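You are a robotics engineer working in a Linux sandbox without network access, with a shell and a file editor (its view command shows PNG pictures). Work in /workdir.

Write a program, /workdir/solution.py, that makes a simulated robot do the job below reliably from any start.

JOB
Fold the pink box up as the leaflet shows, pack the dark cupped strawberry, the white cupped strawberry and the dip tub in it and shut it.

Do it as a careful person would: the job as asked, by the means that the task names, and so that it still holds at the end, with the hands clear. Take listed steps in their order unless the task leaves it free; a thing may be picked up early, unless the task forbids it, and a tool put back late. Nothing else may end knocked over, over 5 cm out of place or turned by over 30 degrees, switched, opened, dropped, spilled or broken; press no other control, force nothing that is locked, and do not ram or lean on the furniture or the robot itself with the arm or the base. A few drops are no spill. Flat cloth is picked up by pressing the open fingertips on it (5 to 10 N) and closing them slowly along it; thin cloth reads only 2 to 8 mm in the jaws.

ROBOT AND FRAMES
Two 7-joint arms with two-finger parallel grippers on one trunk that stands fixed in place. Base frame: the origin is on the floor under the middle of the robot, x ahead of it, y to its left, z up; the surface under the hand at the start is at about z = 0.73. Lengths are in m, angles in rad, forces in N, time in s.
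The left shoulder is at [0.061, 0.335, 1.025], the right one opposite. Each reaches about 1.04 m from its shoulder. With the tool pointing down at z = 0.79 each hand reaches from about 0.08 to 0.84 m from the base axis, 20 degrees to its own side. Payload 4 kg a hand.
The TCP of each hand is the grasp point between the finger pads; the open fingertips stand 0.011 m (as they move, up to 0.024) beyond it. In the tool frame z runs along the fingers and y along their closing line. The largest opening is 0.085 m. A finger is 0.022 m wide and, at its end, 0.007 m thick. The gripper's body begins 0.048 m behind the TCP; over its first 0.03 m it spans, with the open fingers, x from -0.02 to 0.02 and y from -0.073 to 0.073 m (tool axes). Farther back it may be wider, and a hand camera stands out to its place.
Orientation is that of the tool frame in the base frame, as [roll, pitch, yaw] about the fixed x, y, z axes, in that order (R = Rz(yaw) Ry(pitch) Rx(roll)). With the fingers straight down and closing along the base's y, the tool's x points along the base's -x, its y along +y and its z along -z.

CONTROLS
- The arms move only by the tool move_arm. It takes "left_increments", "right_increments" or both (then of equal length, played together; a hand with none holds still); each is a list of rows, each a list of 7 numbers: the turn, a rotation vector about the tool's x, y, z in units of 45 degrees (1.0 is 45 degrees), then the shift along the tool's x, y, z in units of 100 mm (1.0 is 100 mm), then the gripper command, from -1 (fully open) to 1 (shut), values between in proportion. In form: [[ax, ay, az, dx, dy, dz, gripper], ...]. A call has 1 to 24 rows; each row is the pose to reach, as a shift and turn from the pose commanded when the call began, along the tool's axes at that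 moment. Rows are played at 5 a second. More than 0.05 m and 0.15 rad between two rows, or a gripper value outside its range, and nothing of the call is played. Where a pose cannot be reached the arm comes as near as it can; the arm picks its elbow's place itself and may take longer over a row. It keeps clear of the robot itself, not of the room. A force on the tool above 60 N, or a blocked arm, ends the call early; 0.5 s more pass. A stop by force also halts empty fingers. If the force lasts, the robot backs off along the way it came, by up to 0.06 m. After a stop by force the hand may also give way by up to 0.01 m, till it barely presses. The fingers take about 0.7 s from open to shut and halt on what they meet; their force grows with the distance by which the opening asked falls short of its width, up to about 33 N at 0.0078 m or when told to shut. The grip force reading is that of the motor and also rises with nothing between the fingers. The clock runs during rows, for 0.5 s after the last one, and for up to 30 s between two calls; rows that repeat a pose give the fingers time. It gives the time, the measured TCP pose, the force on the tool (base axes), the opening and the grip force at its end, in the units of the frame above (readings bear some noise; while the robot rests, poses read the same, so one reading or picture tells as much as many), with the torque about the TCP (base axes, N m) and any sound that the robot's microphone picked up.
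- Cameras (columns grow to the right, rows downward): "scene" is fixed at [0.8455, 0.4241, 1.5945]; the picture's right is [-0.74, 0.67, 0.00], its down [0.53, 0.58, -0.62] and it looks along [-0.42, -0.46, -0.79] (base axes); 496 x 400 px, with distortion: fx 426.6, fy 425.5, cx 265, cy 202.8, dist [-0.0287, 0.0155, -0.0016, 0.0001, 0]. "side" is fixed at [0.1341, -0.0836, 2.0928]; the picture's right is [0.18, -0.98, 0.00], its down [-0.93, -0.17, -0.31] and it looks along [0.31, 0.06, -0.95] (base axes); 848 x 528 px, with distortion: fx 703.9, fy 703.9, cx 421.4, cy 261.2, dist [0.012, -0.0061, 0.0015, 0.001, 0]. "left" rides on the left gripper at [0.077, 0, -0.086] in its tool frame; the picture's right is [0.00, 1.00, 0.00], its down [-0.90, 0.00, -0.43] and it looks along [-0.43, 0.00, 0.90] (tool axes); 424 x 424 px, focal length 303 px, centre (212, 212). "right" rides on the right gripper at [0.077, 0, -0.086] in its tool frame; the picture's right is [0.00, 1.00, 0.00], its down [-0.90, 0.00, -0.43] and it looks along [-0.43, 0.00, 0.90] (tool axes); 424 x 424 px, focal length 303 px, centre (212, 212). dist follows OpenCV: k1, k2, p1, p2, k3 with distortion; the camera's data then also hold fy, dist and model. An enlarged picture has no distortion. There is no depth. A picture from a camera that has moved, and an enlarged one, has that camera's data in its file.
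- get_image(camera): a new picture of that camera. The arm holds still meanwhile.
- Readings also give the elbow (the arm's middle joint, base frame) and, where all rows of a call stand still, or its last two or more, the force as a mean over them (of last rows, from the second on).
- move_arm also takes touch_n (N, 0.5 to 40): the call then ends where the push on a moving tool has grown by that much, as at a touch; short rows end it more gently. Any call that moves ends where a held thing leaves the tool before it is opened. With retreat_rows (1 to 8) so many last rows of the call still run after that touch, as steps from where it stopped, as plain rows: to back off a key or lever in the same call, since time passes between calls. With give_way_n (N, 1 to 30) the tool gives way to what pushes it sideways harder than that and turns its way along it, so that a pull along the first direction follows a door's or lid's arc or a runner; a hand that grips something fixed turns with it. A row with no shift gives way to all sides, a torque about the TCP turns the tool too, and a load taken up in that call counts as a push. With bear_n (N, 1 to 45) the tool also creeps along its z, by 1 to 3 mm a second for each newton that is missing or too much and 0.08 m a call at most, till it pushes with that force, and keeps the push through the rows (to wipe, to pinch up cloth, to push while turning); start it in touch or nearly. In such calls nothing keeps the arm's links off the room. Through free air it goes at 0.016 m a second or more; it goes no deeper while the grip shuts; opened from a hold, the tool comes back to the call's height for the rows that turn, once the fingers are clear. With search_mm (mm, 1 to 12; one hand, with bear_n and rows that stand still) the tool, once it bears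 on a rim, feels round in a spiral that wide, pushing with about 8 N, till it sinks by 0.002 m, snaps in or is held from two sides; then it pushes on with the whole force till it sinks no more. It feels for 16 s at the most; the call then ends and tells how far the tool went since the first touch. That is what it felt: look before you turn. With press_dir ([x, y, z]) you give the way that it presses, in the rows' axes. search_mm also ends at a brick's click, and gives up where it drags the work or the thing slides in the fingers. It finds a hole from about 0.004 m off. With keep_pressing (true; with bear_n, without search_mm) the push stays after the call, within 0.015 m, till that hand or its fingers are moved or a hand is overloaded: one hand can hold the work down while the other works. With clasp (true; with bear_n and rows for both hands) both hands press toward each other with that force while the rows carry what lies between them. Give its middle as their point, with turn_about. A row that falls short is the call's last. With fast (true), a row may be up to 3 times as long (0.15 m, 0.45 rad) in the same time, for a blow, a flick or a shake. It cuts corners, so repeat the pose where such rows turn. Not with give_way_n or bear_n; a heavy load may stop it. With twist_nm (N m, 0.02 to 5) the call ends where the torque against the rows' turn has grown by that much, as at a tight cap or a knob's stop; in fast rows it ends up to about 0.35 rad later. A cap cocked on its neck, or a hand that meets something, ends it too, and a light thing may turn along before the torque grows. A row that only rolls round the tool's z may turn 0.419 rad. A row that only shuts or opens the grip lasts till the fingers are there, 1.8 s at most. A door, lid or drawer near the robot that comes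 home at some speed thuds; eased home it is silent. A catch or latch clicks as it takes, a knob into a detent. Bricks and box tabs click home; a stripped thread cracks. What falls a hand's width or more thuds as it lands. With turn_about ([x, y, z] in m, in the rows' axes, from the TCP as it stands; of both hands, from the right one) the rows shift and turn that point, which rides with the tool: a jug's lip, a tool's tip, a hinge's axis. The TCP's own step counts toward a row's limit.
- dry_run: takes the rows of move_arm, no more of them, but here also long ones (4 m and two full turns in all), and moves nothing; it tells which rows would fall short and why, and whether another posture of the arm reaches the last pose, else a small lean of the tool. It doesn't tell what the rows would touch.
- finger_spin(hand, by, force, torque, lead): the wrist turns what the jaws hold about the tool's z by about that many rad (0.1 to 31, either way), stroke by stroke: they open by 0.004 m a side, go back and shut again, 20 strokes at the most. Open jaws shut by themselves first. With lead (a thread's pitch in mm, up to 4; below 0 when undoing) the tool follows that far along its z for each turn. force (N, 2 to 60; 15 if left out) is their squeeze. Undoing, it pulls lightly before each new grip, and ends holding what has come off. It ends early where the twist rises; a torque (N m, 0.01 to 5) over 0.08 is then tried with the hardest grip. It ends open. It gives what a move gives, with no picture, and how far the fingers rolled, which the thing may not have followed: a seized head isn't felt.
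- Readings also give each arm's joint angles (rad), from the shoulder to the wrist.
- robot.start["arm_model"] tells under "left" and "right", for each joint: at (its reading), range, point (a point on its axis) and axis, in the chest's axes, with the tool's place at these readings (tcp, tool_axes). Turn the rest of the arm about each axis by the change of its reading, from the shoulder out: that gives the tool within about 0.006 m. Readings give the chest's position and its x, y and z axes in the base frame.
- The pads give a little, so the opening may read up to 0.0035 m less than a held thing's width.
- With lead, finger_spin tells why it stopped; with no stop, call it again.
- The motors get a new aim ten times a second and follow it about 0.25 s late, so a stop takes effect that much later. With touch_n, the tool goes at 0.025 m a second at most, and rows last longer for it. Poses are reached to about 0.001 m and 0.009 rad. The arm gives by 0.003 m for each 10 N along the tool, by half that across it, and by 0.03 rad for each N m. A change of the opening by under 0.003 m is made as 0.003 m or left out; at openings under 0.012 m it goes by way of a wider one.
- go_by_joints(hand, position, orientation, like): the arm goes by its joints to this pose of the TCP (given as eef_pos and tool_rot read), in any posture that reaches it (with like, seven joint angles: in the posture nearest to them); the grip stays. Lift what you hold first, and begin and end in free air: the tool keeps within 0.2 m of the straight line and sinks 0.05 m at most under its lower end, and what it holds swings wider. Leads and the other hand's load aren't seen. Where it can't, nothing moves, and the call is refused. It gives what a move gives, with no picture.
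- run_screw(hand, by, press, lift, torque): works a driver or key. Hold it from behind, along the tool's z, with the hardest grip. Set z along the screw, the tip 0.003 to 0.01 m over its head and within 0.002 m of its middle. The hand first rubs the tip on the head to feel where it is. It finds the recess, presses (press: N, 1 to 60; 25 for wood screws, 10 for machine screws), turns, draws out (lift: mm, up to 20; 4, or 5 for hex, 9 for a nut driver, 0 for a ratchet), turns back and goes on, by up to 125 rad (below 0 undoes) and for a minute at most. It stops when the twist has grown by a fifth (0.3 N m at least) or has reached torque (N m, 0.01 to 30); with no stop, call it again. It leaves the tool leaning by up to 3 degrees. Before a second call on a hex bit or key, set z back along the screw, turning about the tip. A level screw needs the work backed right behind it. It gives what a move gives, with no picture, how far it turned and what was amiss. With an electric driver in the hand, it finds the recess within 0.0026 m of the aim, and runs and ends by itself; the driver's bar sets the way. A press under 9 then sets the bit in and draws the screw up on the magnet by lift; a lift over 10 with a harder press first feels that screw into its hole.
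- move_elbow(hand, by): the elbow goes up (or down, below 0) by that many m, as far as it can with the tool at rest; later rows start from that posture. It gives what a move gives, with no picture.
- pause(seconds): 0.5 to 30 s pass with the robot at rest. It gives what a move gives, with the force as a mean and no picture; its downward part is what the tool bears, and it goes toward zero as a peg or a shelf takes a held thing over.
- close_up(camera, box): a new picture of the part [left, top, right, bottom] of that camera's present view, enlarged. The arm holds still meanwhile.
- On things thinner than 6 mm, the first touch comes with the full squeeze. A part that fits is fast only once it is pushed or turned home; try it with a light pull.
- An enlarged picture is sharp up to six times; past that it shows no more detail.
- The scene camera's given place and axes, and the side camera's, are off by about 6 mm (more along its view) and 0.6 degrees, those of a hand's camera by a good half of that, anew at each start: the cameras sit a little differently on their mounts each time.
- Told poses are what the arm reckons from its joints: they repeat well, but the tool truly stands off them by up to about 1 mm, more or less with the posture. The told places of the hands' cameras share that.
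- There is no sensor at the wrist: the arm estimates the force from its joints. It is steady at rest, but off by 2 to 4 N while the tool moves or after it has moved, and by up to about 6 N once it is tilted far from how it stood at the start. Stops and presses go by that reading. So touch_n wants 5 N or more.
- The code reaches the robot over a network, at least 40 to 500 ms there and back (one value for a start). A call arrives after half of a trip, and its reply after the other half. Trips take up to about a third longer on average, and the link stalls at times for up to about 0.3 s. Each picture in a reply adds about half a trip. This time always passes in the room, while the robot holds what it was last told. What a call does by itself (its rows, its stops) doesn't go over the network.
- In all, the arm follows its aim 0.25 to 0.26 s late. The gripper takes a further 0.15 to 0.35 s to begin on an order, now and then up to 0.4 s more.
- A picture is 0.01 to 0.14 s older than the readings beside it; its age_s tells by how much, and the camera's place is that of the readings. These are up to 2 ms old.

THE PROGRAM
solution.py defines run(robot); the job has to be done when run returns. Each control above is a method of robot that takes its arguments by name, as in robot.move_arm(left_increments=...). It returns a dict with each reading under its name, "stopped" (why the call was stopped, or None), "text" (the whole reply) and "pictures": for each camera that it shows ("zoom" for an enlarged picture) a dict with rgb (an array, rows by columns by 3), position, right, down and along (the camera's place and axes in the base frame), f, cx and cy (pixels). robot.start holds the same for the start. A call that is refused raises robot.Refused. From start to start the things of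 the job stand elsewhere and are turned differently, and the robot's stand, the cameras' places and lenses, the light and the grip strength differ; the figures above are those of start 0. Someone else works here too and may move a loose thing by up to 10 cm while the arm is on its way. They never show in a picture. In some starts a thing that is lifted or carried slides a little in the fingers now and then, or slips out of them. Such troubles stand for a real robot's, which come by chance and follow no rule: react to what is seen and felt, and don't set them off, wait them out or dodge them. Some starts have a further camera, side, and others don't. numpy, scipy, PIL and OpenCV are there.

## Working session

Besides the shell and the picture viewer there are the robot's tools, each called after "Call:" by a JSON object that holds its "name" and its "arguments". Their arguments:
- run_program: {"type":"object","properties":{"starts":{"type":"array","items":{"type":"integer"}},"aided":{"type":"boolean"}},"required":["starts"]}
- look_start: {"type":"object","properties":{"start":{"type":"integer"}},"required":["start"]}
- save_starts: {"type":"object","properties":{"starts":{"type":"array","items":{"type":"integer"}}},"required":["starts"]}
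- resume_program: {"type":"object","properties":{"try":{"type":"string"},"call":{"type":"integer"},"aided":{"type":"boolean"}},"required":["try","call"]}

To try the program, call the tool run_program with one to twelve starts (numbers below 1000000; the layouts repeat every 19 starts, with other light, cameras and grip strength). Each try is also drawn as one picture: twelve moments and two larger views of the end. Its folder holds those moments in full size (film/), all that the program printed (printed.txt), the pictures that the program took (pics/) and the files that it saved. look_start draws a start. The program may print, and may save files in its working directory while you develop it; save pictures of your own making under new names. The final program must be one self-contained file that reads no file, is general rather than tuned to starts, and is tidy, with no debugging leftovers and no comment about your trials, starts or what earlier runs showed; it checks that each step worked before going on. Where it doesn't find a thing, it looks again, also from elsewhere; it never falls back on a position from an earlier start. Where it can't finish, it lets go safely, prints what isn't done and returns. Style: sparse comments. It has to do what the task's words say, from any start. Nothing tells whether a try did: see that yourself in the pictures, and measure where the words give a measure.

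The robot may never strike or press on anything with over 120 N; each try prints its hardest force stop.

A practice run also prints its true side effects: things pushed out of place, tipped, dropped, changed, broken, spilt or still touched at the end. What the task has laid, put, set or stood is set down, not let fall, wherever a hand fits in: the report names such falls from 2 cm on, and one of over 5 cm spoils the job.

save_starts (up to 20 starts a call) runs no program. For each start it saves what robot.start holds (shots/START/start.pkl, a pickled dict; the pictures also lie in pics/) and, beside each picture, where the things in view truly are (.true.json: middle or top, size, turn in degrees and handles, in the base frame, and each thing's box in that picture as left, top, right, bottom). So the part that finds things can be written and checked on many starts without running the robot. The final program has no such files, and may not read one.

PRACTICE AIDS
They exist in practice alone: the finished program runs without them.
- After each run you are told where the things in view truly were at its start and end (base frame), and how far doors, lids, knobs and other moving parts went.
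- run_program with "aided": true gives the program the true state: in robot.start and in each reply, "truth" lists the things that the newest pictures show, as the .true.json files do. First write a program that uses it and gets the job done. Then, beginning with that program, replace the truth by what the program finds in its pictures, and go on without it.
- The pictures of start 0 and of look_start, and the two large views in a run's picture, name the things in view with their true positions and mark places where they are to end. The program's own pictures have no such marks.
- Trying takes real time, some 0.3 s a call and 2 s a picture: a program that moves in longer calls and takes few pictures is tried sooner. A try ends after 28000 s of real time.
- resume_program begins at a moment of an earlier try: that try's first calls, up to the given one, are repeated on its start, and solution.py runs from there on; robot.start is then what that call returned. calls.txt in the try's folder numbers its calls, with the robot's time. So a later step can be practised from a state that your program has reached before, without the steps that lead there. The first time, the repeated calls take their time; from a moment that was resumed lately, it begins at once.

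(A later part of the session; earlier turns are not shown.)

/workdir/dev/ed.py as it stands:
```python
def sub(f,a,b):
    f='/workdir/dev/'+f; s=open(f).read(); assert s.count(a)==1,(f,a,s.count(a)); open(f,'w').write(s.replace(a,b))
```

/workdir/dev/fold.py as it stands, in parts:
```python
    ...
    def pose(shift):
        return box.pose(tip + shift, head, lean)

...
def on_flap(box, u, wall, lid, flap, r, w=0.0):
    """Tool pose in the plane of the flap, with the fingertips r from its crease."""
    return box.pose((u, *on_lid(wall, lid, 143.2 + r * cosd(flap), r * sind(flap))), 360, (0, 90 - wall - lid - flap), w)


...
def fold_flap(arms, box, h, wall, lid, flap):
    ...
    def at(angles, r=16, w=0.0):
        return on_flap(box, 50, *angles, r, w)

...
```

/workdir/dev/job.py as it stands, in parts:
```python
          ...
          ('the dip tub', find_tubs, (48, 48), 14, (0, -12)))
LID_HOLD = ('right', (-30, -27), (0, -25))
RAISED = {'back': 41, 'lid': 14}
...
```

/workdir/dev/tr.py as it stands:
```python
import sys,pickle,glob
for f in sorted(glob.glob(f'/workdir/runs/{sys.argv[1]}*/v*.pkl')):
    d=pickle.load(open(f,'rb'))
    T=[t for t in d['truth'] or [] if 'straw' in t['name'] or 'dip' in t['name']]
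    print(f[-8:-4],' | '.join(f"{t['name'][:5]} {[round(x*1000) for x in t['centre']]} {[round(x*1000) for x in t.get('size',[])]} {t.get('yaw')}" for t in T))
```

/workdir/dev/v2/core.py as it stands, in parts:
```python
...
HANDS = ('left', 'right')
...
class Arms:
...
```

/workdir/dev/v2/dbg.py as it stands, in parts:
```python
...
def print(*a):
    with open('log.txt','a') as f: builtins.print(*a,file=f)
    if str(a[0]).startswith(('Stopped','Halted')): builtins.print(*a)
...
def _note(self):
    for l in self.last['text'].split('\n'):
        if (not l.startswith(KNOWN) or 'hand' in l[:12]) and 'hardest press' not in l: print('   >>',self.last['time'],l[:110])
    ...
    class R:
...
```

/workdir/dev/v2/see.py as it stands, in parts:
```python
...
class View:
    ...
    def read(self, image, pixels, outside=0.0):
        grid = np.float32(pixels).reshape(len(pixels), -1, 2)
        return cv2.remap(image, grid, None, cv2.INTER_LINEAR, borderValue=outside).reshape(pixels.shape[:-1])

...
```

```bash
cd /workdir && grep -E "front=2|back=(27|32|35)|flap=6[46]|rw=4[01]" runs/07[45]*/log.txt | sed -E 's/  +/ /g' | grep -v "back=9" | cut -c1-120; grep -A6 -B4 "front=2" runs/07[45]*/log.txt | sed -E 's/  +/ /g' | cut -c1-130; grep -B3 -A5 -E "flap=6[46]" runs/075_start9508/log.txt | sed -E 's/  +/ /g' | cut -c1-130
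```

```text
runs/074_start1900/log.txt:309 v25 look 0.81 err front=2/nan
runs/074_start3802/log.txt:452 v30 look 0.81 err back=32/nan lid=9/nan
runs/074_start3802/log.txt:480 v31 look 0.87 err back=32/nan lid=9/nan rw=48/nan
runs/074_start3802/log.txt:507 v32 look 0.81 err back=32/nan lid=9/nan lw=49/nan
runs/074_start5704/log.txt:414 v29 look 0.68 err back=48/nan lid=5/nan rw=41/nan
runs/074_start5704/log.txt:434 v30 look 0.82 err back=27/nan lid=28/nan lw=60/nan
runs/074_start7606/log.txt:424 v29 look 0.67 err back=50/nan lid=3/nan rw=40/nan
runs/074_start7606/log.txt:444 v30 look 0.82 err back=35/nan lid=20/nan lw=53/nan
runs/075_start9508/log.txt:548 v31 look 0.82 err back=45/nan lid=15/nan flap=66/nan
runs/075_start9515/log.txt:494 v30 look 0.77 err back=45/nan lid=16/nan flap=64/nan
runs/074_start1900/log.txt-255 v22 look 0.82 err rs=84/nan rfe=90/nan
runs/074_start1900/log.txt-262 v23 look 0.80 err rs=92/nan
runs/074_start1900/log.txt-270 v24 look 0.81 err ls=92/nan
runs/074_start1900/log.txt- edge 102.0 [ 0. -2.3 3.8] [ 0.7 -137.5 2.8]
runs/074_start1900/log.txt:309 v25 look 0.81 err front=2/nan
runs/074_start1900/log.txt- edge 101.5 [-1.2 -1.7 3.3] [ 0.1 -137. 2.8]
runs/074_start1900/log.txt-345 v26 look 0.76 err front=48/nan
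runs/074_start1900/log.txt- down [-0.5 2.2 4.9] [ 0. -61.8 4.9]
runs/074_start1900/log.txt- pinch [-1.1 1. 3.8] [ 0.1 -74.1 4.7] 9.2
runs/074_start1900/log.txt- pinch [-1.7 -0. 1.2] [ 0.1 -73.9 3.3] 9.2
runs/074_start1900/log.txt- pinch [-0.4 0.7 2. ] [ 0.8 -73.5 3.9] 20.5
491 v30 look 0.77 err back=41/nan lid=5/nan lw=48/nan
 pinched 2.8 [-1.4 1.6 -0.4]
 >> 516.1 the left forearm leant on something, up to 6 N
548 v31 look 0.82 err back=45/nan lid=15/nan flap=66/nan
 pinched 2.8 [-0.1 0.3 1.9]
601 v32 look 0.80 err back=45/nan lid=16/nan flap=77/nan
610 v33 look 0.79 err 
614 v34 survey [[559.0, -219.0], [510.0, -269.0]]
618 v35 again [[559.0, -219.0], [509.0, -268.0]]
```

```bash
cd /workdir && grep -H ">>" runs/064*/log.txt runs/07[459]*/log.txt | grep -vE "as much as was asked|held thing left|click, click" | cut -c1-170; grep -n -E "^2(0[0-9]|19[0-9])" runs/075_start9508/calls.txt | head -0; awk '$2>490 && $2<550' runs/075_start9508/calls.txt | paste - - - -; ls runs/075_start9508/film
```

```text
runs/064_start123456/log.txt:   >> 121.4 stopped in row 4 (right hand): the force on the tool passed its limit at 60 N (the readings are from after the
runs/064_start3013/log.txt:   >> 372.9 stopped in row 2 (right hand): the arm was blocked; the commanded pose is now the measured one
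runs/064_start3013/log.txt:   >> 390.1 stopped in row 2 (right hand): the arm was blocked; the commanded pose is now the measured one
runs/064_start3013/log.txt:   >> 407.2 stopped in row 2 (right hand): the arm was blocked; the commanded pose is now the measured one
runs/064_start3013/log.txt:   >> 424.3 stopped in row 2 (right hand): the arm was blocked; the commanded pose is now the measured one
runs/074_start2851/log.txt:   >> 574.6 the right forearm leant on something, up to 7 N
runs/074_start3802/log.txt:   >> 445.2 left hand out of reach, approached as far as the arm can: row 11 (row 11: the arm would meet the other arm; sh
runs/074_start3802/log.txt:   >> 448.2 left hand out of reach, approached as far as the arm can: row 3 (row 3: the arm would meet the other arm; shor
runs/075_start9508/log.txt:   >> 516.1 the left forearm leant on something, up to 6 N
runs/075_start9511/log.txt:   >> 447.4 the left forearm leant on something, up to 12 N
runs/075_start9511/log.txt:   >> 455.5 the left forearm leant on something, up to 13 N
192 490.9 s move_arm	193 491.2 s get_image	194 497.6 s move_arm	195 498.8 s move_arm
196 500.8 s move_arm	197 502.9 s move_arm	198 508.5 s move_arm	199 513.3 s pause
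200 516.1 s move_arm	201 517.7 s move_arm	202 519.2 s move_arm	203 524.8 s move_arm
204 527.2 s move_arm	205 533.6 s move_arm	206 534.6 s move_arm	207 536.4 s move_arm
208 541.2 s pause	209 545.6 s move_arm	210 547.5 s move_arm	211 547.8 s get_image
00_0s.png
01_32s.png
02_70s.png
03_97s.png
04_126s.png
05_181s.png
06_231s.png
07_326s.png
08_405s.png
09_513s.png
10_703s.png
11_773s.png
```

```bash
cd /workdir && for r in 074_start2851 075_start9511; do grep -B5 -A4 leant runs/$r/log.txt | sed -E 's/  +/ /g' | cut -c1-130; done; awk '$2>425 && $2<475' runs/075_start9511/calls.txt | paste - - - -; awk '$2>560 && $2<590' runs/074_start2851/calls.txt | paste - - - -; ls runs/075_start9511/film runs/074_start2851/film; python3 - <<'EOF'
import pickle
for r,v in (('075_start9511',30),('075_start9508',30),('074_start2851',40)):
    print(r,pickle.load(open(f'/workdir/runs/{r}/v{v:03d}.pkl','rb'))['box'])
EOF
```

```text
544 v41 again [[504.0, -277.0]]
547 v42 item [ 504. -277. 730.] -48 step 0.0
 set [-0.5 0. 13. ] 47.5 [-0.6 0.7 3.8]
566 v43 look 0.70 err 
566 v43 packed [array([50., 13.]), array([-49. , 11.1]), array([ -1., -12.])]
 >> 574.6 the right forearm leant on something, up to 7 N
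 tuck [ 4.8 -0. -0.8] [ 78.4 188.1 132.3] [-5.4 0.6 1.4] [-81.1 187.9 138. ]
 tuck [4.8 2.3 2.7] [ 85.4 46.9 138.1] [-4.6 0.2 1.2] [-86.3 45.6 138.3]
 tuck [ 2.5 -0.1 4.7] [ 86.2 -2.7 105.3] [-2.4 2.6 3.8] [-86.7 -1.8 103.6]
 tuck [-0.8 1.4 0.2] [94.8 -9.2 88.3] [1.2 1.7 1.6] [-96.5 -11.9 87.5]
 pinched 2.9 [-0.5 0.7 -0.8]
408 v28 look 0.74 err back=37/nan lid=8/nan rw=48/nan
 pinched 2.9 [-0.8 1.2 0.4]
431 v29 look 0.76 err back=37/nan lid=7/nan lw=47/nan
 pinched 2.9 [0.8 1. 0. ]
 >> 447.4 the left forearm leant on something, up to 12 N
 >> 455.5 the left forearm leant on something, up to 13 N
484 v30 look 0.75 err back=45/nan lid=15/nan flap=79/nan
492 v31 look 0.81 err 
496 v32 survey [[663.0, -224.0], [593.0, -220.0]]
499 v33 again [[663.0, -224.0], [594.0, -225.0]]
182 425.2 s move_arm	183 426.4 s move_arm	184 428.4 s move_arm	185 431.2 s move_arm
186 431.3 s get_image	187 437.2 s move_arm	188 438.2 s move_arm	189 440.0 s move_arm
190 442.0 s move_arm	191 447.4 s move_arm	192 452.1 s pause	193 455.5 s move_arm
194 456.7 s move_arm	195 457.9 s move_arm	196 463.3 s move_arm	197 465.3 s move_arm
198 470.7 s move_arm	199 471.5 s move_arm	200 473.1 s move_arm	
251 560.4 s move_arm	252 562.2 s move_arm	253 566.1 s move_arm	254 566.2 s get_image
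255 569.9 s move_arm	256 574.6 s move_arm	257 577.4 s move_arm	258 581.2 s move_arm
259 584.2 s move_arm	260 585.9 s move_arm	261 588.3 s move_arm	
runs/074_start2851/film:
00_0s.png
01_25s.png
02_56s.png
03_83s.png
04_112s.png
05_144s.png
06_192s.png
07_242s.png
08_309s.png
09_392s.png
10_515s.png
11_623s.png

runs/075_start9511/film:
00_0s.png
01_30s.png
02_62s.png
03_90s.png
04_115s.png
05_145s.png
06_194s.png
07_248s.png
08_309s.png
09_388s.png
10_515s.png
11_636s.png
075_start9511 (np.float64(0.5154336040370666), np.float64(0.10757276260603953), np.float64(-3.242909237976007))
075_start9508 (np.float64(0.4656806662905375), np.float64(0.018846802808876146), np.float64(-0.3061269756320909))
074_start2851 (np.float64(0.47718219098058823), np.float64(0.06901858640871801), np.float64(-11.909938662259282))
```

View /workdir/runs/075_start9508/film/09_513s.png

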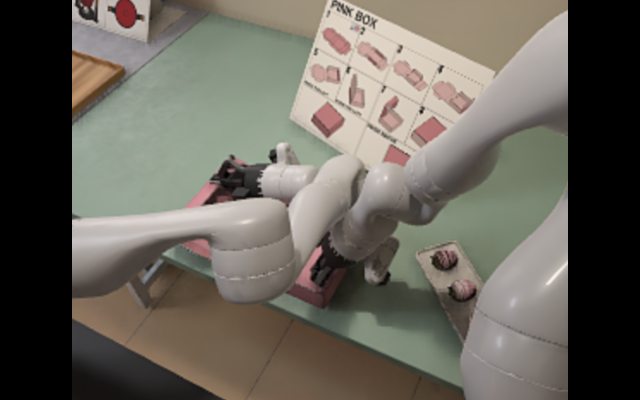

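```bash
cd /workdir; cat >> dev/dbg.py <<'EOF'
import sys
TRACK=[]; _inc=Arms.increments; PEND={}
def inc_(self,h,way):
    PEND[h]=way; PEND['before']={k:(self.pose(k),np.array(self.last[k+'_elbow'])) for k in HANDS}
    return _inc(self,h,way)
Arms.increments=inc_
def note2(self):
    _note(self)
    f=sys._getframe(1); names=[]
    while f: names.append(f.f_code.co_name+':'+str(f.f_lineno)); f=f.f_back
    names=[n for n in names if n.split(':')[0] not in('move','go','go_','attempt','view','view_','lower')][:2]
    with open('track.pkl','ab') as o: pickle.dump((self.last['time'],names,dict(PEND),{k:(self.pose(k),np.array(self.last[k+'_elbow'])) for k in HANDS}),o)
    PEND.clear()
    for l in self.last['text'].split('\n'):
        if 'leant' in l: builtins.print(self.last['time'],l)
Arms.note=note2
EOF
cat > dev/clear.py <<'EOF'
import sys,glob,pickle,numpy as np
from scipy.spatial.transform import Rotation
SH={'left':np.array([0.061,0.335,1.025]),'right':np.array([0.061,-0.335,1.025])}
def basis(h,w):
    n=w-SH[h]; d=np.linalg.norm(n); n=n/d; up=np.array([0,0,1.])-n*n[2]; up/=np.linalg.norm(up); return d,n,up,np.cross(n,up)
def wrist(p,R): return p-R[:,2]*0.312
def swivel(h,pose,e):
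    d,n,up,s=basis(h,wrist(*pose)); return np.arctan2((e-SH[h])@s,(e-SH[h])@up)
def spheres(h,p,R,sw):
    w=wrist(p,R); d,n,up,s=basis(h,w); a=(0.421**2-0.314**2+d*d)/(2*d); r=np.sqrt(max(0.421**2-a*a,0))
    e=SH[h]+n*a+r*(up*np.cos(sw)+s*np.sin(sw))
    P=np.r_[np.linspace(SH[h],e,15),np.linspace(e,w,12),np.linspace(w,p-R[:,2]*0.075,10),[p+R@(0.077,0,-0.086),p+R@(0.055,0.025,-0.165),p+R@(0.055,-0.025,-0.165),p+R@(0,0.035,-0.05),p+R@(0,-0.035,-0.05),p]]
    return P,np.r_[[0.05]*15,[0.046]*12,[0.046]*7,[0.04]*3,0.028,0.025,0.025,0.025,0.025,0.02]
PART=['upper']*15+['fore']*12+['wrist']*7+['grip']*3+['cam']*3+['finger']*3
def load(d):
    with open(d+'/track.pkl','rb') as f:
        while True:
            try: yield pickle.load(f)
            except EOFError: return
if __name__=='__main__':
  lim=float(sys.argv[2]) if len(sys.argv)>2 else 40
  for d in sorted(glob.glob('/workdir/runs/'+sys.argv[1]+'*')):
    best={}
    for t,names,pend,after in load(d):
        n=max(len(pend[h]) for h in SH if h in pend)
        sw={h:(swivel(h,*pend['before'][h]),swivel(h,*after[h])) for h in SH}
        for i in range(n):
            S=[spheres(h,*(pend[h][i][:2] if h in pend and i<n-1 else after[h][0]),sw[h][0]+(sw[h][1]-sw[h][0])*(i+1)/n) for h in SH]
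            D=np.linalg.norm(S[0][0][:,None]-S[1][0],axis=2)-S[0][1][:,None]-S[1][1]
            a,b=np.unravel_index(D.argmin(),D.shape); key=names[0].split(':')[0]+('<'+names[1].split(':')[0] if names[0].startswith(('look','hold')) else '')
            if D.min()*1000<min(lim,best.get(key,(1e9,))[0]): best[key]=(D.min()*1000,f'{PART[a]}/{PART[b]} t{t:.0f} r{i+1}/{n}')
    print(d.split('/')[-1],' | '.join(f'{k} {v[0]:.0f} {v[1]}' for k,v in best.items()))
EOF
python3 - <<'EOF'
exec(open('/workdir/dev/ed.py').read())
sub('fold.py','return on_flap(box, 50, *angles, r, w)','return on_flap(box, 60, *angles, r, w)')
sub('job.py',"LID_HOLD = ('right', (-30, -27), (0, -25))","LID_HOLD = ('right', (-30, -27), (-10, -25))")
EOF
sh dev/b.sh
```

```text
08:29:40
```

Call:
{"name": "run_program", "arguments": {"starts": [2851,9508,9511,3802,9510,9515], "aided": true}}

```text
start 2851: the program ran to its end; ended at 628 s after 282 calls; force stops 0; side effects: none; picture: runs/084_start2851/film.png
truly, at the start (base frame, m): pink box middle [0.477, 0.069, 0.731], turned -11.0 degrees; dark cupped strawberry middle [0.386, -0.203, 0.752], turned 148.0 degrees; pink box inside top [0.477, 0.07, 0.733], turned -11.0 degrees; white cupped strawberry middle [0.445, -0.24, 0.752], turned 148.0 degrees; dip tub middle [0.505, -0.277, 0.749], turned 58.0 degrees; order tray middle [0.445, -0.24, 0.735], turned 58.0 degrees; pink box left side middle [0.363, 0.091, 0.731], turned to 0.0 degrees (shut 90.0, open 0.0); pink box front wall middle [0.457, -0.031, 0.731], turned to -0.0 degrees (shut 90.0, open 0.0); pink box back wall middle [0.496, 0.168, 0.731], turned to -0.0 degrees (shut 90.0, open 0.0); pink box wall top middle [0.452, -0.058, 0.731], turned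 to -0.0 degrees (shut 90.0, open 0.0); pink box left front ear middle [0.343, -0.009, 0.731], turned to -0.0 degrees (shut 90.0, open 0.0); pink box right side middle [0.591, 0.046, 0.731], turned to 0.0 degrees (shut 90.0, open 0.0); pink box left back ear middle [0.383, 0.19, 0.731], turned to 0.0 degrees (shut 90.0, open 0.0); pink box inner wall middle [0.446, -0.085, 0.731], turned to 0.0 degrees (shut 90.0, open 0.0); pink box right front ear middle [0.571, -0.055, 0.731], turned to -0.0 degrees (shut 90.0, open 0.0); pink box right back ear middle [0.61, 0.145, 0.731], turned to 0.0 degrees (shut 90.0, open 0.0)
truly, at the end (base frame, m): pink box middle [0.475, 0.06, 0.731], turned -11.0 degrees; dark cupped strawberry middle [0.525, 0.065, 0.751], turned -101.0 degrees; pink box inside top [0.475, 0.062, 0.733], turned -11.0 degrees; white cupped strawberry middle [0.426, 0.084, 0.751], turned -102.0 degrees; dip tub middle [0.473, 0.049, 0.748], turned 94.0 degrees; order tray middle [0.445, -0.24, 0.735], turned 58.0 degrees; pink box wall top middle [0.461, -0.012, 0.78], turned to 91.0 degrees (shut 90.0, open 0.0); pink box left back ear middle [0.426, 0.144, 0.755], turned to 90.0 degrees (shut 90.0, open 0.0); pink box front wall middle [0.461, -0.016, 0.756], turned to 89.4 degrees (shut 90.0, open 0.0); pink box inner wall middle [0.462, -0.009, 0.756], turned to 88.2 degrees (shut 90.0, open 0.0); pink box right front ear middle [0.522, -0.023, 0.755], turned to 89.6 degrees (shut 90.0, open 0.0); pink box lid flap middle [0.463, -0.005, 0.757], turned to 89.4 degrees (shut 90.0, open 0.0); pink box left front ear middle [0.401, -0.001, 0.755], turned to 89.6 degrees (shut 90.0, open 0.0); pink box back wall middle [0.489, 0.135, 0.756], turned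 to 90.5 degrees (shut 90.0, open 0.0); pink box right back ear middle [0.551, 0.12, 0.755], turned to 91.1 degrees (shut 90.0, open 0.0); pink box left lid wing middle [0.389, 0.078, 0.76], turned to 88.1 degrees (shut 90.0, open 0.0)
truly, parts that move: pink box left side turns from 90 (shut) to 0 (open) degrees: 0 at the start, 0 to 160.7 on the way, 91.2 at the end; pink box front wall turns from 90 (shut) to 0 (open) degrees: -0 at the start, -0 to 90.6 on the way, 89.4 at the end; pink box back wall turns from 90 (shut) to 0 (open) degrees: -0 at the start, -0 to 90.5 on the way, 90.5 at the end; pink box wall top turns from 90 (shut) to 0 (open) degrees: -0 at the start, -0 to 98.2 on the way, 91 at the end; pink box left front ear turns from 90 (shut) to 0 (open) degrees: -0 at the start, -77.5 to 160.3 on the way, 89.6 at the end; pink box right side turns from 90 (shut) to 0 (open) degrees: 0 at the start, 0 to 160.3 on the way, 91.1 at the end; pink box left back ear turns from 90 (shut) to 0 (open) degrees: 0 at the start, -77.5 to 158 on the way, 90 at the end; pink box inner wall turns from 90 (shut) to 0 (open) degrees: 0 at the start, -1.6 to 108.6 on the way, 88.2 at the end

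start 9508: the program ran to its end; ended at 702 s after 285 calls; force stops 0; side effects: none; picture: runs/084_start9508/film.png
truly, at the start (base frame, m): pink box middle [0.468, 0.02, 0.731], turned -1.0 degrees; dark cupped strawberry middle [0.559, -0.22, 0.752], turned 45.0 degrees; pink box inside top [0.468, 0.022, 0.733], turned -1.0 degrees; white cupped strawberry middle [0.509, -0.269, 0.752], turned 45.0 degrees; dip tub middle [0.461, -0.319, 0.749], turned -45.0 degrees; order tray middle [0.51, -0.27, 0.735], turned -45.0 degrees; pink box left side middle [0.352, 0.021, 0.731], turned to -0.0 degrees (shut 90.0, open 0.0); pink box left back ear middle [0.353, 0.122, 0.731], turned to 0.0 degrees (shut 90.0, open 0.0); pink box left front ear middle [0.351, -0.081, 0.731], turned to -0.0 degrees (shut 90.0, open 0.0); pink box inner wall middle [0.466, -0.136, 0.731], turned to 0.0 degrees (shut 90.0, open 0.0); pink box back wall middle [0.469, 0.121, 0.731], turned to -0.0 degrees (shut 90.0, open 0.0); pink box front wall middle [0.467, -0.081, 0.731], turned to -0.0 degrees (shut 90.0, open 0.0); pink box wall top middle [0.467, -0.109, 0.731], turned to -0.0 degrees (shut 90.0, open 0.0); pink box left lid wing middle [0.364, 0.222, 0.731], turned to 0.0 degrees (shut 90.0, open 0.0); pink box lid middle [0.47, 0.217, 0.731], turned to 0.0 degrees (shut 90.0, open 0.0); pink box right side middle [0.584, 0.019, 0.731], turned to 0.0 degrees (shut 90.0, open 0.0)
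truly, at the end (base frame, m): pink box middle [0.47, 0.012, 0.731], turned -1.0 degrees; dark cupped strawberry middle [0.521, 0.026, 0.751], turned 89.0 degrees; pink box inside top [0.47, 0.013, 0.733], turned -1.0 degrees; white cupped strawberry middle [0.419, 0.027, 0.751], turned 87.0 degrees; dip tub middle [0.469, 0.0, 0.748], turned -33.0 degrees; order tray middle [0.51, -0.27, 0.735], turned -45.0 degrees; pink box wall top middle [0.469, -0.062, 0.78], turned to 92.0 degrees (shut 90.0, open 0.0); pink box left front ear middle [0.407, -0.061, 0.756], turned to 89.6 degrees (shut 90.0, open 0.0); pink box front wall middle [0.469, -0.065, 0.756], turned to 89.4 degrees (shut 90.0, open 0.0); pink box inner wall middle [0.469, -0.058, 0.756], turned to 87.2 degrees (shut 90.0, open 0.0); pink box lid flap middle [0.469, -0.055, 0.757], turned to 89.6 degrees (shut 90.0, open 0.0); pink box right front ear middle [0.531, -0.062, 0.755], turned to 89.6 degrees (shut 90.0, open 0.0); pink box lid middle [0.47, 0.016, 0.779], turned to 90.8 degrees (shut 90.0, open 0.0); pink box left lid wing middle [0.382, 0.014, 0.76], turned to 88.0 degrees (shut 90.0, open 0.0); pink box left side middle [0.379, 0.013, 0.756], turned to 90.9 degrees (shut 90.0, open 0.0); pink box right lid wing middle [0.558, 0.013, 0.76], turned to 88.1 degrees (shut 90.0, open 0.0)
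truly, parts that move: pink box left side turns from 90 (shut) to 0 (open) degrees: -0 at the start, -0 to 159.8 on the way, 90.9 at the end; pink box left back ear turns from 90 (shut) to 0 (open) degrees: 0 at the start, -74.4 to 160.1 on the way, 92.4 at the end; pink box left front ear turns from 90 (shut) to 0 (open) degrees: -0 at the start, -74.5 to 159.1 on the way, 89.6 at the end; pink box inner wall turns from 90 (shut) to 0 (open) degrees: 0 at the start, -1.6 to 109.8 on the way, 87.2 at the end; pink box back wall turns from 90 (shut) to 0 (open) degrees: -0 at the start, -0 to 90.6 on the way, 90.5 at the end; pink box front wall turns from 90 (shut) to 0 (open) degrees: -0 at the start, -0 to 90.5 on the way, 89.4 at the end; pink box wall top turns from 90 (shut) to 0 (open) degrees: -0 at the start, -0 to 98.3 on the way, 92 at the end; pink box left lid wing turns from 90 (shut) to 0 (open) degrees: 0 at the start, 0 to 106.8 on the way, 88 at the end

start 9511: the program ran to its end; ended at 700 s after 308 calls; force stops 0; side effects: none; picture: runs/084_start9511/film.png
truly, at the start (base frame, m): pink box middle [0.512, 0.109, 0.731], turned -2.0 degrees; dark cupped strawberry middle [0.663, -0.223, 0.752], turned -4.0 degrees; pink box inside top [0.513, 0.111, 0.733], turned -2.0 degrees; white cupped strawberry middle [0.593, -0.218, 0.752], turned -4.0 degrees; dip tub middle [0.523, -0.213, 0.749], turned -94.0 degrees; order tray middle [0.593, -0.218, 0.735], turned -94.0 degrees; pink box left side middle [0.396, 0.113, 0.731], turned to 0.0 degrees (shut 90.0, open 0.0); pink box inner wall middle [0.507, -0.047, 0.731], turned to 0.0 degrees (shut 90.0, open 0.0); pink box left back ear middle [0.4, 0.214,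 0.731], turned to 0.0 degrees (shut 90.0, open 0.0); pink box back wall middle [0.516, 0.21, 0.731], turned to -0.0 degrees (shut 90.0, open 0.0); pink box wall top middle [0.508, -0.02, 0.731], turned to -0.0 degrees (shut 90.0, open 0.0); pink box left front ear middle [0.393, 0.011, 0.731], turned to -0.0 degrees (shut 90.0, open 0.0); pink box front wall middle [0.509, 0.008, 0.731], turned to -0.0 degrees (shut 90.0, open 0.0); pink box right side middle [0.629, 0.105, 0.731], turned to 0.0 degrees (shut 90.0, open 0.0); pink box left lid wing middle [0.414, 0.313, 0.731], turned to 0.0 degrees (shut 90.0, open 0.0); pink box right front ear middle [0.625, 0.003, 0.731], turned to -0.0 degrees (shut 90.0, open 0.0)
truly, at the end (base frame, m): pink box middle [0.511, 0.101, 0.731], turned -2.0 degrees; dark cupped strawberry middle [0.561, 0.112, 0.751], turned 89.0 degrees; pink box inside top [0.511, 0.103, 0.733], turned -2.0 degrees; white cupped strawberry middle [0.462, 0.115, 0.751], turned 87.0 degrees; dip tub middle [0.511, 0.086, 0.748], turned -57.0 degrees; order tray middle [0.593, -0.218, 0.735], turned -94.0 degrees; pink box left back ear middle [0.45, 0.176, 0.755], turned to 90.1 degrees (shut 90.0, open 0.0); pink box back wall middle [0.514, 0.177, 0.756], turned to 90.5 degrees (shut 90.0, open 0.0); pink box right back ear middle [0.578, 0.171, 0.756], turned to 91.6 degrees (shut 90.0, open 0.0); pink box lid middle [0.511, 0.105, 0.778], turned to 91.4 degrees (shut 90.0, open 0.0); pink box left lid wing middle [0.424, 0.106, 0.759], turned to 88.0 degrees (shut 90.0, open 0.0); pink box wall top middle [0.509, 0.027, 0.781], turned to 87.3 degrees (shut 90.0, open 0.0); pink box left side middle [0.42, 0.104, 0.756], turned to 91.1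 degrees (shut 90.0, open 0.0); pink box left front ear middle [0.447, 0.03, 0.755], turned to 89.6 degrees (shut 90.0, open 0.0); pink box front wall middle [0.509, 0.024, 0.756], turned to 89.4 degrees (shut 90.0, open 0.0); pink box inner wall middle [0.509, 0.031, 0.757], turned to 91.8 degrees (shut 90.0, open 0.0)
truly, parts that move: pink box left side turns from 90 (shut) to 0 (open) degrees: 0 at the start, 0 to 160.6 on the way, 91.1 at the end; pink box inner wall turns from 90 (shut) to 0 (open) degrees: 0 at the start, -1.6 to 104.9 on the way, 91.8 at the end; pink box left back ear turns from 90 (shut) to 0 (open) degrees: 0 at the start, -77.6 to 156.2 on the way, 90.1 at the end; pink box back wall turns from 90 (shut) to 0 (open) degrees: -0 at the start, -0 to 90.5 on the way, 90.5 at the end; pink box wall top turns from 90 (shut) to 0 (open) degrees: -0 at the start, -1.3 to 97.6 on the way, 87.3 at the end; pink box left front ear turns from 90 (shut) to 0 (open) degrees: -0 at the start, -77.6 to 158.9 on the way, 89.6 at the end; pink box front wall turns from 90 (shut) to 0 (open) degrees: -0 at the start, -0 to 90.6 on the way, 89.4 at the end; pink box right side turns from 90 (shut) to 0 (open) degrees: 0 at the start, 0 to 160.4 on the way, 90 at the end

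start 3802: the program ran to its end; ended at 783 s after 312 calls; force stops 0; side effects: none; picture: runs/084_start3802/film.png
truly, at the start (base frame, m): pink box middle [0.351, 0.08, 0.731], turned 2.0 degrees; dark cupped strawberry middle [0.318, -0.324, 0.752], turned -175.0 degrees; pink box inside top [0.351, 0.082, 0.733], turned 2.0 degrees; white cupped strawberry middle [0.387, -0.318, 0.752], turned -175.0 degrees; dip tub middle [0.457, -0.312, 0.749], turned 95.0 degrees; order tray middle [0.387, -0.318, 0.735], turned 95.0 degrees; box leaflet middle [0.705, 0.013, 0.863], turned -79.0 degrees; pink box right front ear middle [0.471, -0.018, 0.731], turned to -0.0 degrees (shut 90.0, open 0.0); pink box right side middle [0.467, 0.084, 0.731], turned to 0.0 degrees (shut 90.0, open 0.0); pink box front wall middle [0.355, -0.021, 0.731], turned to -0.0 degrees (shut 90.0, open 0.0); pink box wall top middle [0.356, -0.049, 0.731], turned to -0.0 degrees (shut 90.0, open 0.0); pink box inner wall middle [0.357, -0.077, 0.731], turned to -0.0 degrees (shut 90.0, open 0.0); pink box right back ear middle [0.463, 0.185, 0.731], turned to 0.0 degrees (shut 90.0, open 0.0); pink box back wall middle [0.348, 0.181, 0.731], turned to -0.0 degrees (shut 90.0, open 0.0)
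truly, at the end (base frame, m): pink box middle [0.376, 0.001, 0.731], turned -13.0 degrees; dark cupped strawberry middle [0.43, 0.006, 0.751], turned -106.0 degrees; pink box inside top [0.377, 0.003, 0.733], turned -13.0 degrees; white cupped strawberry middle [0.331, 0.028, 0.751], turned -106.0 degrees; dip tub middle [0.374, -0.009, 0.748], turned 93.0 degrees; order tray middle [0.387, -0.318, 0.735], turned 95.0 degrees; pink box wall top middle [0.36, -0.071, 0.78], turned to 93.7 degrees (shut 90.0, open 0.0); pink box right front ear middle [0.42, -0.084, 0.756], turned to 89.6 degrees (shut 90.0, open 0.0); pink box front wall middle [0.359, -0.074, 0.756], turned to 89.4 degrees (shut 90.0, open 0.0); pink box inner wall middle [0.361, -0.067, 0.756], turned to 85.5 degrees (shut 90.0, open 0.0); pink box lid flap middle [0.361, -0.064, 0.757], turned to 89.6 degrees (shut 90.0, open 0.0); pink box left front ear middle [0.3, -0.057, 0.755], turned to 89.6 degrees (shut 90.0, open 0.0); pink box right lid wing middle [0.462, -0.017, 0.76], turned to 88.0 degrees (shut 90.0, open 0.0); pink box right side middle [0.465, -0.019, 0.756], turned to 90.9 degrees (shut 90.0, open 0.0); pink box lid middle [0.377, 0.005, 0.779], turned to 90.7 degrees (shut 90.0, open 0.0); pink box left lid wing middle [0.291, 0.022, 0.76], turned to 88.1 degrees (shut 90.0, open 0.0)
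truly, parts that move: pink box right front ear turns from 90 (shut) to 0 (open) degrees: -0 at the start, -76.8 to 160.1 on the way, 89.6 at the end; pink box right side turns from 90 (shut) to 0 (open) degrees: 0 at the start, 0 to 160.4 on the way, 90.9 at the end; pink box front wall turns from 90 (shut) to 0 (open) degrees: -0 at the start, -0 to 90.6 on the way, 89.4 at the end; pink box wall top turns from 90 (shut) to 0 (open) degrees: -0 at the start, -0 to 98 on the way, 93.7 at the end; pink box inner wall turns from 90 (shut) to 0 (open) degrees: -0 at the start, -1.6 to 107.5 on the way, 85.5 at the end; pink box right back ear turns from 90 (shut) to 0 (open) degrees: 0 at the start, -76.8 to 157.4 on the way, 90.4 at the end; pink box back wall turns from 90 (shut) to 0 (open) degrees: -0 at the start, -0 to 90.5 on the way, 90.5 at the end; pink box left front ear turns from 90 (shut) to 0 (open) degrees: -0 at the start, -77.7 to 160.5 on the way, 89.6 at the end

start 9510: the program ran to its end; ended at 777 s after 307 calls; force stops 0; side effects: none; picture: runs/084_start9510/film.png
truly, at the start (base frame, m): pink box middle [0.41, 0.06, 0.731], turned 5.0 degrees; dark cupped strawberry middle [0.526, -0.262, 0.752], turned -9.0 degrees; pink box inside top [0.41, 0.062, 0.733], turned 5.0 degrees; white cupped strawberry middle [0.457, -0.251, 0.752], turned -9.0 degrees; dip tub middle [0.388, -0.241, 0.749], turned -99.0 degrees; pink box right side middle [0.526, 0.071, 0.731], turned to 0.0 degrees (shut 90.0, open 0.0); pink box right back ear middle [0.516, 0.171, 0.731], turned to 0.0 degrees (shut 90.0, open 0.0); box leaflet middle [0.763, 0.093, 0.863], turned -71.0 degrees; pink box right front ear middle [0.535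, -0.031, 0.731], turned to -0.0 degrees (shut 90.0, open 0.0); pink box back wall middle [0.401, 0.161, 0.731], turned to -0.0 degrees (shut 90.0, open 0.0); order tray middle [0.457, -0.252, 0.735], turned -99.0 degrees; pink box right lid wing middle [0.497, 0.269, 0.731], turned to 0.0 degrees (shut 90.0, open 0.0); pink box front wall middle [0.42, -0.041, 0.731], turned to -0.0 degrees (shut 90.0, open 0.0); pink box wall top middle [0.422, -0.069, 0.731], turned to -0.0 degrees (shut 90.0, open 0.0); pink box lid middle [0.392, 0.256, 0.731], turned to 0.0 degrees (shut 90.0, open 0.0); pink box inner wall middle [0.425, -0.096, 0.731], turned to -0.0 degrees (shut 90.0, open 0.0)
truly, at the end (base frame, m): pink box middle [0.431, 0.04, 0.731], turned -3.0 degrees; dark cupped strawberry middle [0.485, 0.051, 0.751], turned 85.0 degrees; pink box inside top [0.431, 0.042, 0.733], turned -3.0 degrees; white cupped strawberry middle [0.383, 0.057, 0.751], turned 84.0 degrees; dip tub middle [0.432, 0.029, 0.748], turned -63.0 degrees; order tray middle [0.457, -0.252, 0.735], turned -99.0 degrees; pink box wall top middle [0.427, -0.033, 0.78], turned to 91.7 degrees (shut 90.0, open 0.0); pink box front wall middle [0.427, -0.037, 0.756], turned to 89.4 degrees (shut 90.0, open 0.0); pink box inner wall middle [0.428, -0.029, 0.756], turned to 87.4 degrees (shut 90.0, open 0.0); pink box right front ear middle [0.489, -0.036, 0.756], turned to 89.6 degrees (shut 90.0, open 0.0); pink box lid flap middle [0.428, -0.026, 0.756], turned to 88.9 degrees (shut 90.0, open 0.0); pink box left front ear middle [0.366, -0.03, 0.755], turned to 89.6 degrees (shut 90.0, open 0.0); pink box back wall middle [0.435, 0.116, 0.756], turned to 90.5 degrees (shut 90.0, open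 0.0); pink box left back ear middle [0.371, 0.115, 0.755], turned to 92.3 degrees (shut 90.0, open 0.0); pink box lid middle [0.431, 0.045, 0.778], turned to 91.5 degrees (shut 90.0, open 0.0); pink box right back ear middle [0.498, 0.11, 0.756], turned to 90.0 degrees (shut 90.0, open 0.0)
truly, parts that move: pink box right side turns from 90 (shut) to 0 (open) degrees: 0 at the start, 0 to 160.5 on the way, 90.8 at the end; pink box right back ear turns from 90 (shut) to 0 (open) degrees: 0 at the start, -77.3 to 156.3 on the way, 90 at the end; pink box right front ear turns from 90 (shut) to 0 (open) degrees: -0 at the start, -77.4 to 161 on the way, 89.6 at the end; pink box back wall turns from 90 (shut) to 0 (open) degrees: -0 at the start, -0 to 90.5 on the way, 90.5 at the end; pink box right lid wing turns from 90 (shut) to 0 (open) degrees: 0 at the start, 0 to 101.1 on the way, 88 at the end; pink box front wall turns from 90 (shut) to 0 (open) degrees: -0 at the start, -0 to 90.5 on the way, 89.4 at the end; pink box wall top turns from 90 (shut) to 0 (open) degrees: -0 at the start, -0 to 97.8 on the way, 91.7 at the end; pink box lid turns from 90 (shut) to 0 (open) degrees: 0 at the start, -0.5 to 91.5 on the way, 91.5 at the end

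start 9515: the program ran to its end; ended at 703 s after 306 calls; force stops 0; side effects: none; picture: runs/084_start9515/film.png
truly, at the start (base frame, m): pink box middle [0.476, 0.107, 0.731], turned 4.0 degrees; dark cupped strawberry middle [0.436, -0.187, 0.752], turned 83.0 degrees; pink box inside top [0.475, 0.109, 0.733], turned 4.0 degrees; white cupped strawberry middle [0.428, -0.256, 0.752], turned 83.0 degrees; dip tub middle [0.42, -0.326, 0.749], turned -7.0 degrees; pink box left side middle [0.36, 0.098, 0.731], turned to -0.0 degrees (shut 90.0, open 0.0); pink box front wall middle [0.483, 0.006, 0.731], turned to -0.0 degrees (shut 90.0, open 0.0); pink box back wall middle [0.468, 0.208, 0.731], turned to -0.0 degrees (shut 90.0, open 0.0); pink box wall top middle [0.485, -0.022, 0.731], turned to -0.0 degrees (shut 90.0, open 0.0); order tray middle [0.428, -0.256, 0.735], turned -7.0 degrees; pink box left front ear middle [0.368, -0.004, 0.731], turned to -0.0 degrees (shut 90.0, open 0.0); pink box right side middle [0.591, 0.116, 0.731], turned to 0.0 degrees (shut 90.0, open 0.0); pink box left back ear middle [0.352, 0.199, 0.731], turned to 0.0 degrees (shut 90.0, open 0.0); pink box inner wall middle [0.487, -0.049, 0.731], turned to 0.0 degrees (shut 90.0, open 0.0); pink box right front ear middle [0.599, 0.014, 0.731], turned to -0.0 degrees (shut 90.0, open 0.0); pink box right back ear middle [0.584, 0.216, 0.731], turned to 0.0 degrees (shut 90.0, open 0.0)
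truly, at the end (base frame, m): pink box middle [0.477, 0.099, 0.731], turned 4.0 degrees; dark cupped strawberry middle [0.526, 0.118, 0.751], turned 88.0 degrees; pink box inside top [0.477, 0.1, 0.733], turned 4.0 degrees; white cupped strawberry middle [0.427, 0.11, 0.751], turned 93.0 degrees; dip tub middle [0.478, 0.085, 0.748], turned 40.0 degrees; order tray middle [0.428, -0.256, 0.735], turned -7.0 degrees; pink box back wall middle [0.472, 0.175, 0.756], turned to 90.5 degrees (shut 90.0, open 0.0); pink box left back ear middle [0.409, 0.166, 0.755], turned to 91.8 degrees (shut 90.0, open 0.0); pink box wall top middle [0.482, 0.025, 0.78], turned to 92.7 degrees (shut 90.0, open 0.0); pink box lid middle [0.476, 0.103, 0.779], turned to 90.7 degrees (shut 90.0, open 0.0); pink box left front ear middle [0.42, 0.021, 0.755], turned to 89.6 degrees (shut 90.0, open 0.0); pink box front wall middle [0.482, 0.022, 0.756], turned to 89.4 degrees (shut 90.0, open 0.0); pink box left lid wing middle [0.389, 0.094, 0.76], turned to 88.1 degrees (shut 90.0, open 0.0); pink box inner wall middle [0.481, 0.029, 0.756], turned to 86.5 degrees (shut 90.0, open 0.0); pink box lid flap middle [0.481, 0.032, 0.757], turned to 89.7 degrees (shut 90.0, open 0.0); pink box left side middle [0.386, 0.092, 0.756], turned to 91.1 degrees (shut 90.0, open 0.0)
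truly, parts that move: pink box left side turns from 90 (shut) to 0 (open) degrees: -0 at the start, -0 to 160.3 on the way, 91.1 at the end; pink box front wall turns from 90 (shut) to 0 (open) degrees: -0 at the start, -0 to 90.5 on the way, 89.4 at the end; pink box back wall turns from 90 (shut) to 0 (open) degrees: -0 at the start, -0 to 90.5 on the way, 90.5 at the end; pink box wall top turns from 90 (shut) to 0 (open) degrees: -0 at the start, -0 to 98.2 on the way, 92.7 at the end; pink box left front ear turns from 90 (shut) to 0 (open) degrees: -0 at the start, -76.3 to 159.2 on the way, 89.6 at the end; pink box right side turns from 90 (shut) to 0 (open) degrees: 0 at the start, 0 to 160.2 on the way, 90.7 at the end; pink box left back ear turns from 90 (shut) to 0 (open) degrees: 0 at the start, -76.2 to 160.7 on the way, 91.8 at the end; pink box inner wall turns from 90 (shut) to 0 (open) degrees: 0 at the start, -1.6 to 104.6 on the way, 86.5 at the end
Halted: stopped in row 5 (right hand): the held thing left the tool; the commanded pose is now the measured one
```

```bash
cd /workdir && python3 dev/clear.py 084 50; grep -H ">>" runs/084*/log.txt | grep -vE "as much as was asked|held thing left|click, click" | cut -c1-170; grep -hE "guided|shut|look.*flap=" runs/084*/log.txt | sed -E 's/  +/ /g; s/err \[[^]]*\]//' | grep -vE "look 0... +flap=[0-9/]*$" | cut -c1-120
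```

```text
084_start2851 raise_side 41 grip/grip t64 r3/3 | roll_front 23 grip/finger t279 r24/24 | press_rim 49 grip/finger t297 r5/6 | fold_flap 20 fore/wrist t432 r24/24 | tuck_wings -30 upper/fore t581 r9/13 | shut_lid 39 finger/finger t612 r2/8
084_start3802 raise_side 41 grip/grip t149 r2/3 | roll_front 23 grip/finger t395 r24/24 | press_rim 49 grip/finger t416 r5/6 | fold_flap 32 fore/wrist t560 r24/24 | tuck_wings -10 upper/fore t728 r9/13 | shut_lid 39 finger/finger t763 r2/8
084_start9508 raise_side 40 grip/grip t79 r3/3 | roll_front 24 grip/finger t321 r24/24 | press_rim 49 grip/finger t342 r5/6 | fold_flap -8 fore/wrist t487 r24/24 | tuck_wings -36 upper/fore t650 r6/13 | shut_lid 39 finger/finger t684 r2/8
084_start9510 raise_side 40 grip/grip t122 r4/4 | roll_front 23 grip/finger t370 r24/24 | press_rim 49 grip/finger t394 r5/6 | fold_flap 25 fore/wrist t552 r1/10 | tuck_wings -21 upper/fore t723 r6/13 | shut_lid 39 finger/finger t758 r2/8
084_start9511 raise_side 42 grip/grip t72 r2/2 | roll_front 23 grip/finger t356 r24/24 | press_rim 48 grip/finger t375 r5/6 | fold_flap 13 fore/wrist t511 r24/24 | tuck_wings -35 upper/fore t651 r9/13 | shut_lid 39 finger/finger t681 r9/10
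084_start9515 raise_side 40 grip/grip t120 r2/3 | roll_front 22 grip/finger t303 r24/24 | press_rim 48 grip/finger t324 r5/6 | fold_flap 16 fore/wrist t464 r24/24 | tuck_wings -20 upper/fore t651 r6/13 | shut_lid 39 finger/finger t686 r2/8
466 v30 look 0.77  back=45/45 lid=15/nan flap=81/82
 guided [0.8 3.3 5.2] [ 0.3 -14.9 72.3] [-1.2 0.6 0.4] [ -0.2 -75.6 56.7]
 shut [-0.5 -0.4 1.8] [ 0.3 -17.7 53.5]
622 v48 look 0.99  back=90/nan lid=90/91 flap=81/89 lw=90/88 rw=90/88
598 v34 look 0.76  back=46/45 lid=15/nan flap=79/81
 guided [-0.3 2.8 6.4] [ 0.3 -15. 72.3] [-0.1 -0.4 2. ] [ -0.7 -75.7 56.8]
 shut [0.7 0.8 3.3] [ 0.3 -17.7 53.5]
774 v53 look 0.99  back=91/nan lid=89/91 flap=79/90 lw=90/88 rw=90/88
527 v30 look 0.84  back=46/45 lid=15/nan flap=75/80
671 v48 look 0.87 MOVED [-0.1 -6.4 0.2]  back=91/nan lid=58/60 flap=75/80 lw=87/90 rw=87/90
 guided [-3. 2.5 5.9] [ -0.1 -15.1 71.9] [ 0.5 -1.1 -0.7] [ -0.3 -75.8 56.9]
 shut [1. 0.2 3.3] [ 0.1 -18. 53.8]
694 v49 look 0.99  back=90/nan lid=90/91 flap=75/90 lw=90/88 rw=90/88
583 v33 look 0.75  back=44/45 lid=17/nan flap=75/81
745 v53 look 0.86 MOVED [ -0.7 -11.8 -0.5]  back=91/nan lid=56/58 flap=75/81 lw=50/90 rw=50/89
 guided [3. 3.9 3.6] [ -0.1 -14.9 72. ] [-0.6 -0.2 -1.5] [ 0.9 -75.6 56.2]
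 shut [2.6 0.5 6.7] [ -0.3 -17.6 53.2]
769 v54 look 0.99  back=89/nan lid=91/92 flap=75/89 lw=90/88 rw=90/88
546 v32 look 0.73  back=46/45 lid=15/nan flap=81/81
 guided [-0.5 3.2 3.7] [ 0.3 -15.1 71.7] [-0.3 0.4 -1. ] [ -0.2 -75.4 56.9]
 shut [0.6 1.5 1.2] [ -0. -18.4 52.5]
693 v50 look 0.94  back=90/nan lid=90/91 flap=81/89 lw=90/88 rw=90/88
501 v30 look 0.81  back=45/45 lid=15/nan flap=79/81
 guided [-1.8 1. 3.5] [ 0.3 -15.2 73. ] [ 1.6 0.3 -0.2] [ 0.5 -75.4 57. ]
 shut [0. 1.8 1.2] [ 0.5 -18. 54. ]
696 v54 look 0.99  back=90/nan lid=90/91 flap=79/90 lw=90/88 rw=90/88
```

```bash
cd /workdir && sed -E 's/  +/ /g' runs/084_start9515/log.txt | sed -n '/flap=79/,/tuck/p' | cut -c1-170; python3 dev/tr.py 084_start9515 | uniq -f1 | cut -c1-200
```

```text
501 v30 look 0.81 err [-0.2 -0.5 0.2] back=45/45 lid=15/nan flap=79/81
507 v31 look 0.80 err [0.4 0.1 0.2] 
511 v32 survey [[435.0, -187.0], [427.0, -256.0]]
515 v33 again [[435.0, -186.0], [428.0, -256.0]]
520 v34 item dark cupped strawberry err [1.1 0.1] 3 step 1.0
531 v35 look 0.76 err [-0.7 -0.1 -0. ] 
 >> 536.0 stopped in row 1 (right hand): the force on the tool changed by as much as was asked; the commanded pose now l
 set [526.8 123.4 10.8] 40.800000000000004 [1.6 0.8 0.3]
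543 v36 look 0.75 err [ 0.4 -0.2 0.2] 
543 v36 packed [array([51.1, 15. ])]
547 v37 survey [[427.0, -256.0]]
550 v38 again [[428.0, -256.0]]
555 v39 item white cupped strawberry err [2. 0.1] 2 step 2.0
565 v40 look 0.73 err [-0.6 -0.3 0.1] 
 set [427.2 116.2 9. ] 41.300000000000004 [2.3 0.6 1.8]
577 v41 look 0.74 err [0.6 0.2 0.3] 
577 v41 packed [array([51., 14.]), array([-48. , 14.1])]
581 v42 survey [[419.0, -326.0]]
583 v43 again []
587 v44 survey [[419.0, -326.0]]
589 v45 again [[419.0, -325.0]]
592 v46 item dip tub err [ 1.2 -0.7] 84 step 0.0
 >> 599.4 stopped in row 5 (right hand): the held thing left the tool; the commanded pose is now the measured one
 set [ 438.6 -188. 61.7] 41.6 [ 2.1 0.8 -1.2]
Halted: stopped in row 5 (right hand): the held thing left the tool; the commanded pose is now the measured one
610 v47 look 0.73 err [ 0.3 -0.2 0.2] 
610 v47 packed [array([51.1, 15. ]), array([-48., 14.])]
614 v48 survey [[440.0, -245.0]]
617 v49 again [[441.0, -245.0]]
620 v50 item dip tub err [-0. 0.] 49 step 0.0
630 v51 look 0.75 err [-1. -0.3 -0.1] 
 set [478.9 90.6 13.1] 47.6 [0.9 1.2 1.2]
642 v52 look 0.76 err [0.6 0.2 0.3] 
642 v52 packed [array([51. , 13.9]), array([-48., 14.]), array([ 1., -14.])]
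 tuck [ 3.9 1.5 -4.1] [ 79. 187.2 132.9] [-2.7 1.1 0. ] [-80.4 186.9 138.9]
696 v54 look 0.99 err [-0.5 -1.3 -0.2] back=90/nan lid=90/91 flap=79/90 lw=90/88 rw=90/88
v001 dark  [436, -187, 752] [42, 52, 37] 83.0 | white [428, -256, 752] [42, 52, 37] 83.0 | dip t [420, -326, 749] [48, 48, 31] -7.0
v035 dark  [527, 123, 812] [42, 52, 37] 90.0 | white [428, -256, 752] [42, 52, 37] 83.0 | dip t [420, -326, 749] [48, 48, 31] -7.0
v036 dark  [527, 124, 751] [42, 52, 37] 88.0 | white [428, -256, 752] [42, 52, 37] 83.0 | dip t [420, -326, 749] [48, 48, 31] -7.0
v040 dark  [527, 124, 751] [42, 52, 37] 88.0 | white [427, 116, 812] [42, 52, 37] 93.0 | dip t [420, -326, 749] [48, 48, 31] -7.0
v041 dark  [527, 124, 751] [42, 52, 37] 88.0 | white [428, 117, 751] [42, 52, 37] 93.0 | dip t [420, -326, 749] [48, 48, 31] -7.0
v047 dark  [527, 124, 751] [42, 52, 37] 88.0 | white [428, 117, 751] [42, 52, 37] 93.0 | dip t [441, -245, 749] [48, 48, 31] -1.0
v051 dark  [527, 124, 751] [42, 52, 37] 88.0 | white [428, 117, 751] [42, 52, 37] 93.0 | dip t [479, 91, 809] [48, 48, 31] 40.0
v052 dark  [527, 124, 751] [42, 52, 37] 88.0 | white [428, 117, 751] [42, 52, 37] 93.0 | dip t [479, 91, 748] [48, 48, 31] 40.0
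v053 dark  [526, 118, 751] [42, 52, 37] 88.0 | white [427, 110, 751] [42, 52, 37] 93.0 | dip t [478, 85, 748] [48, 48, 31] 40.0
```

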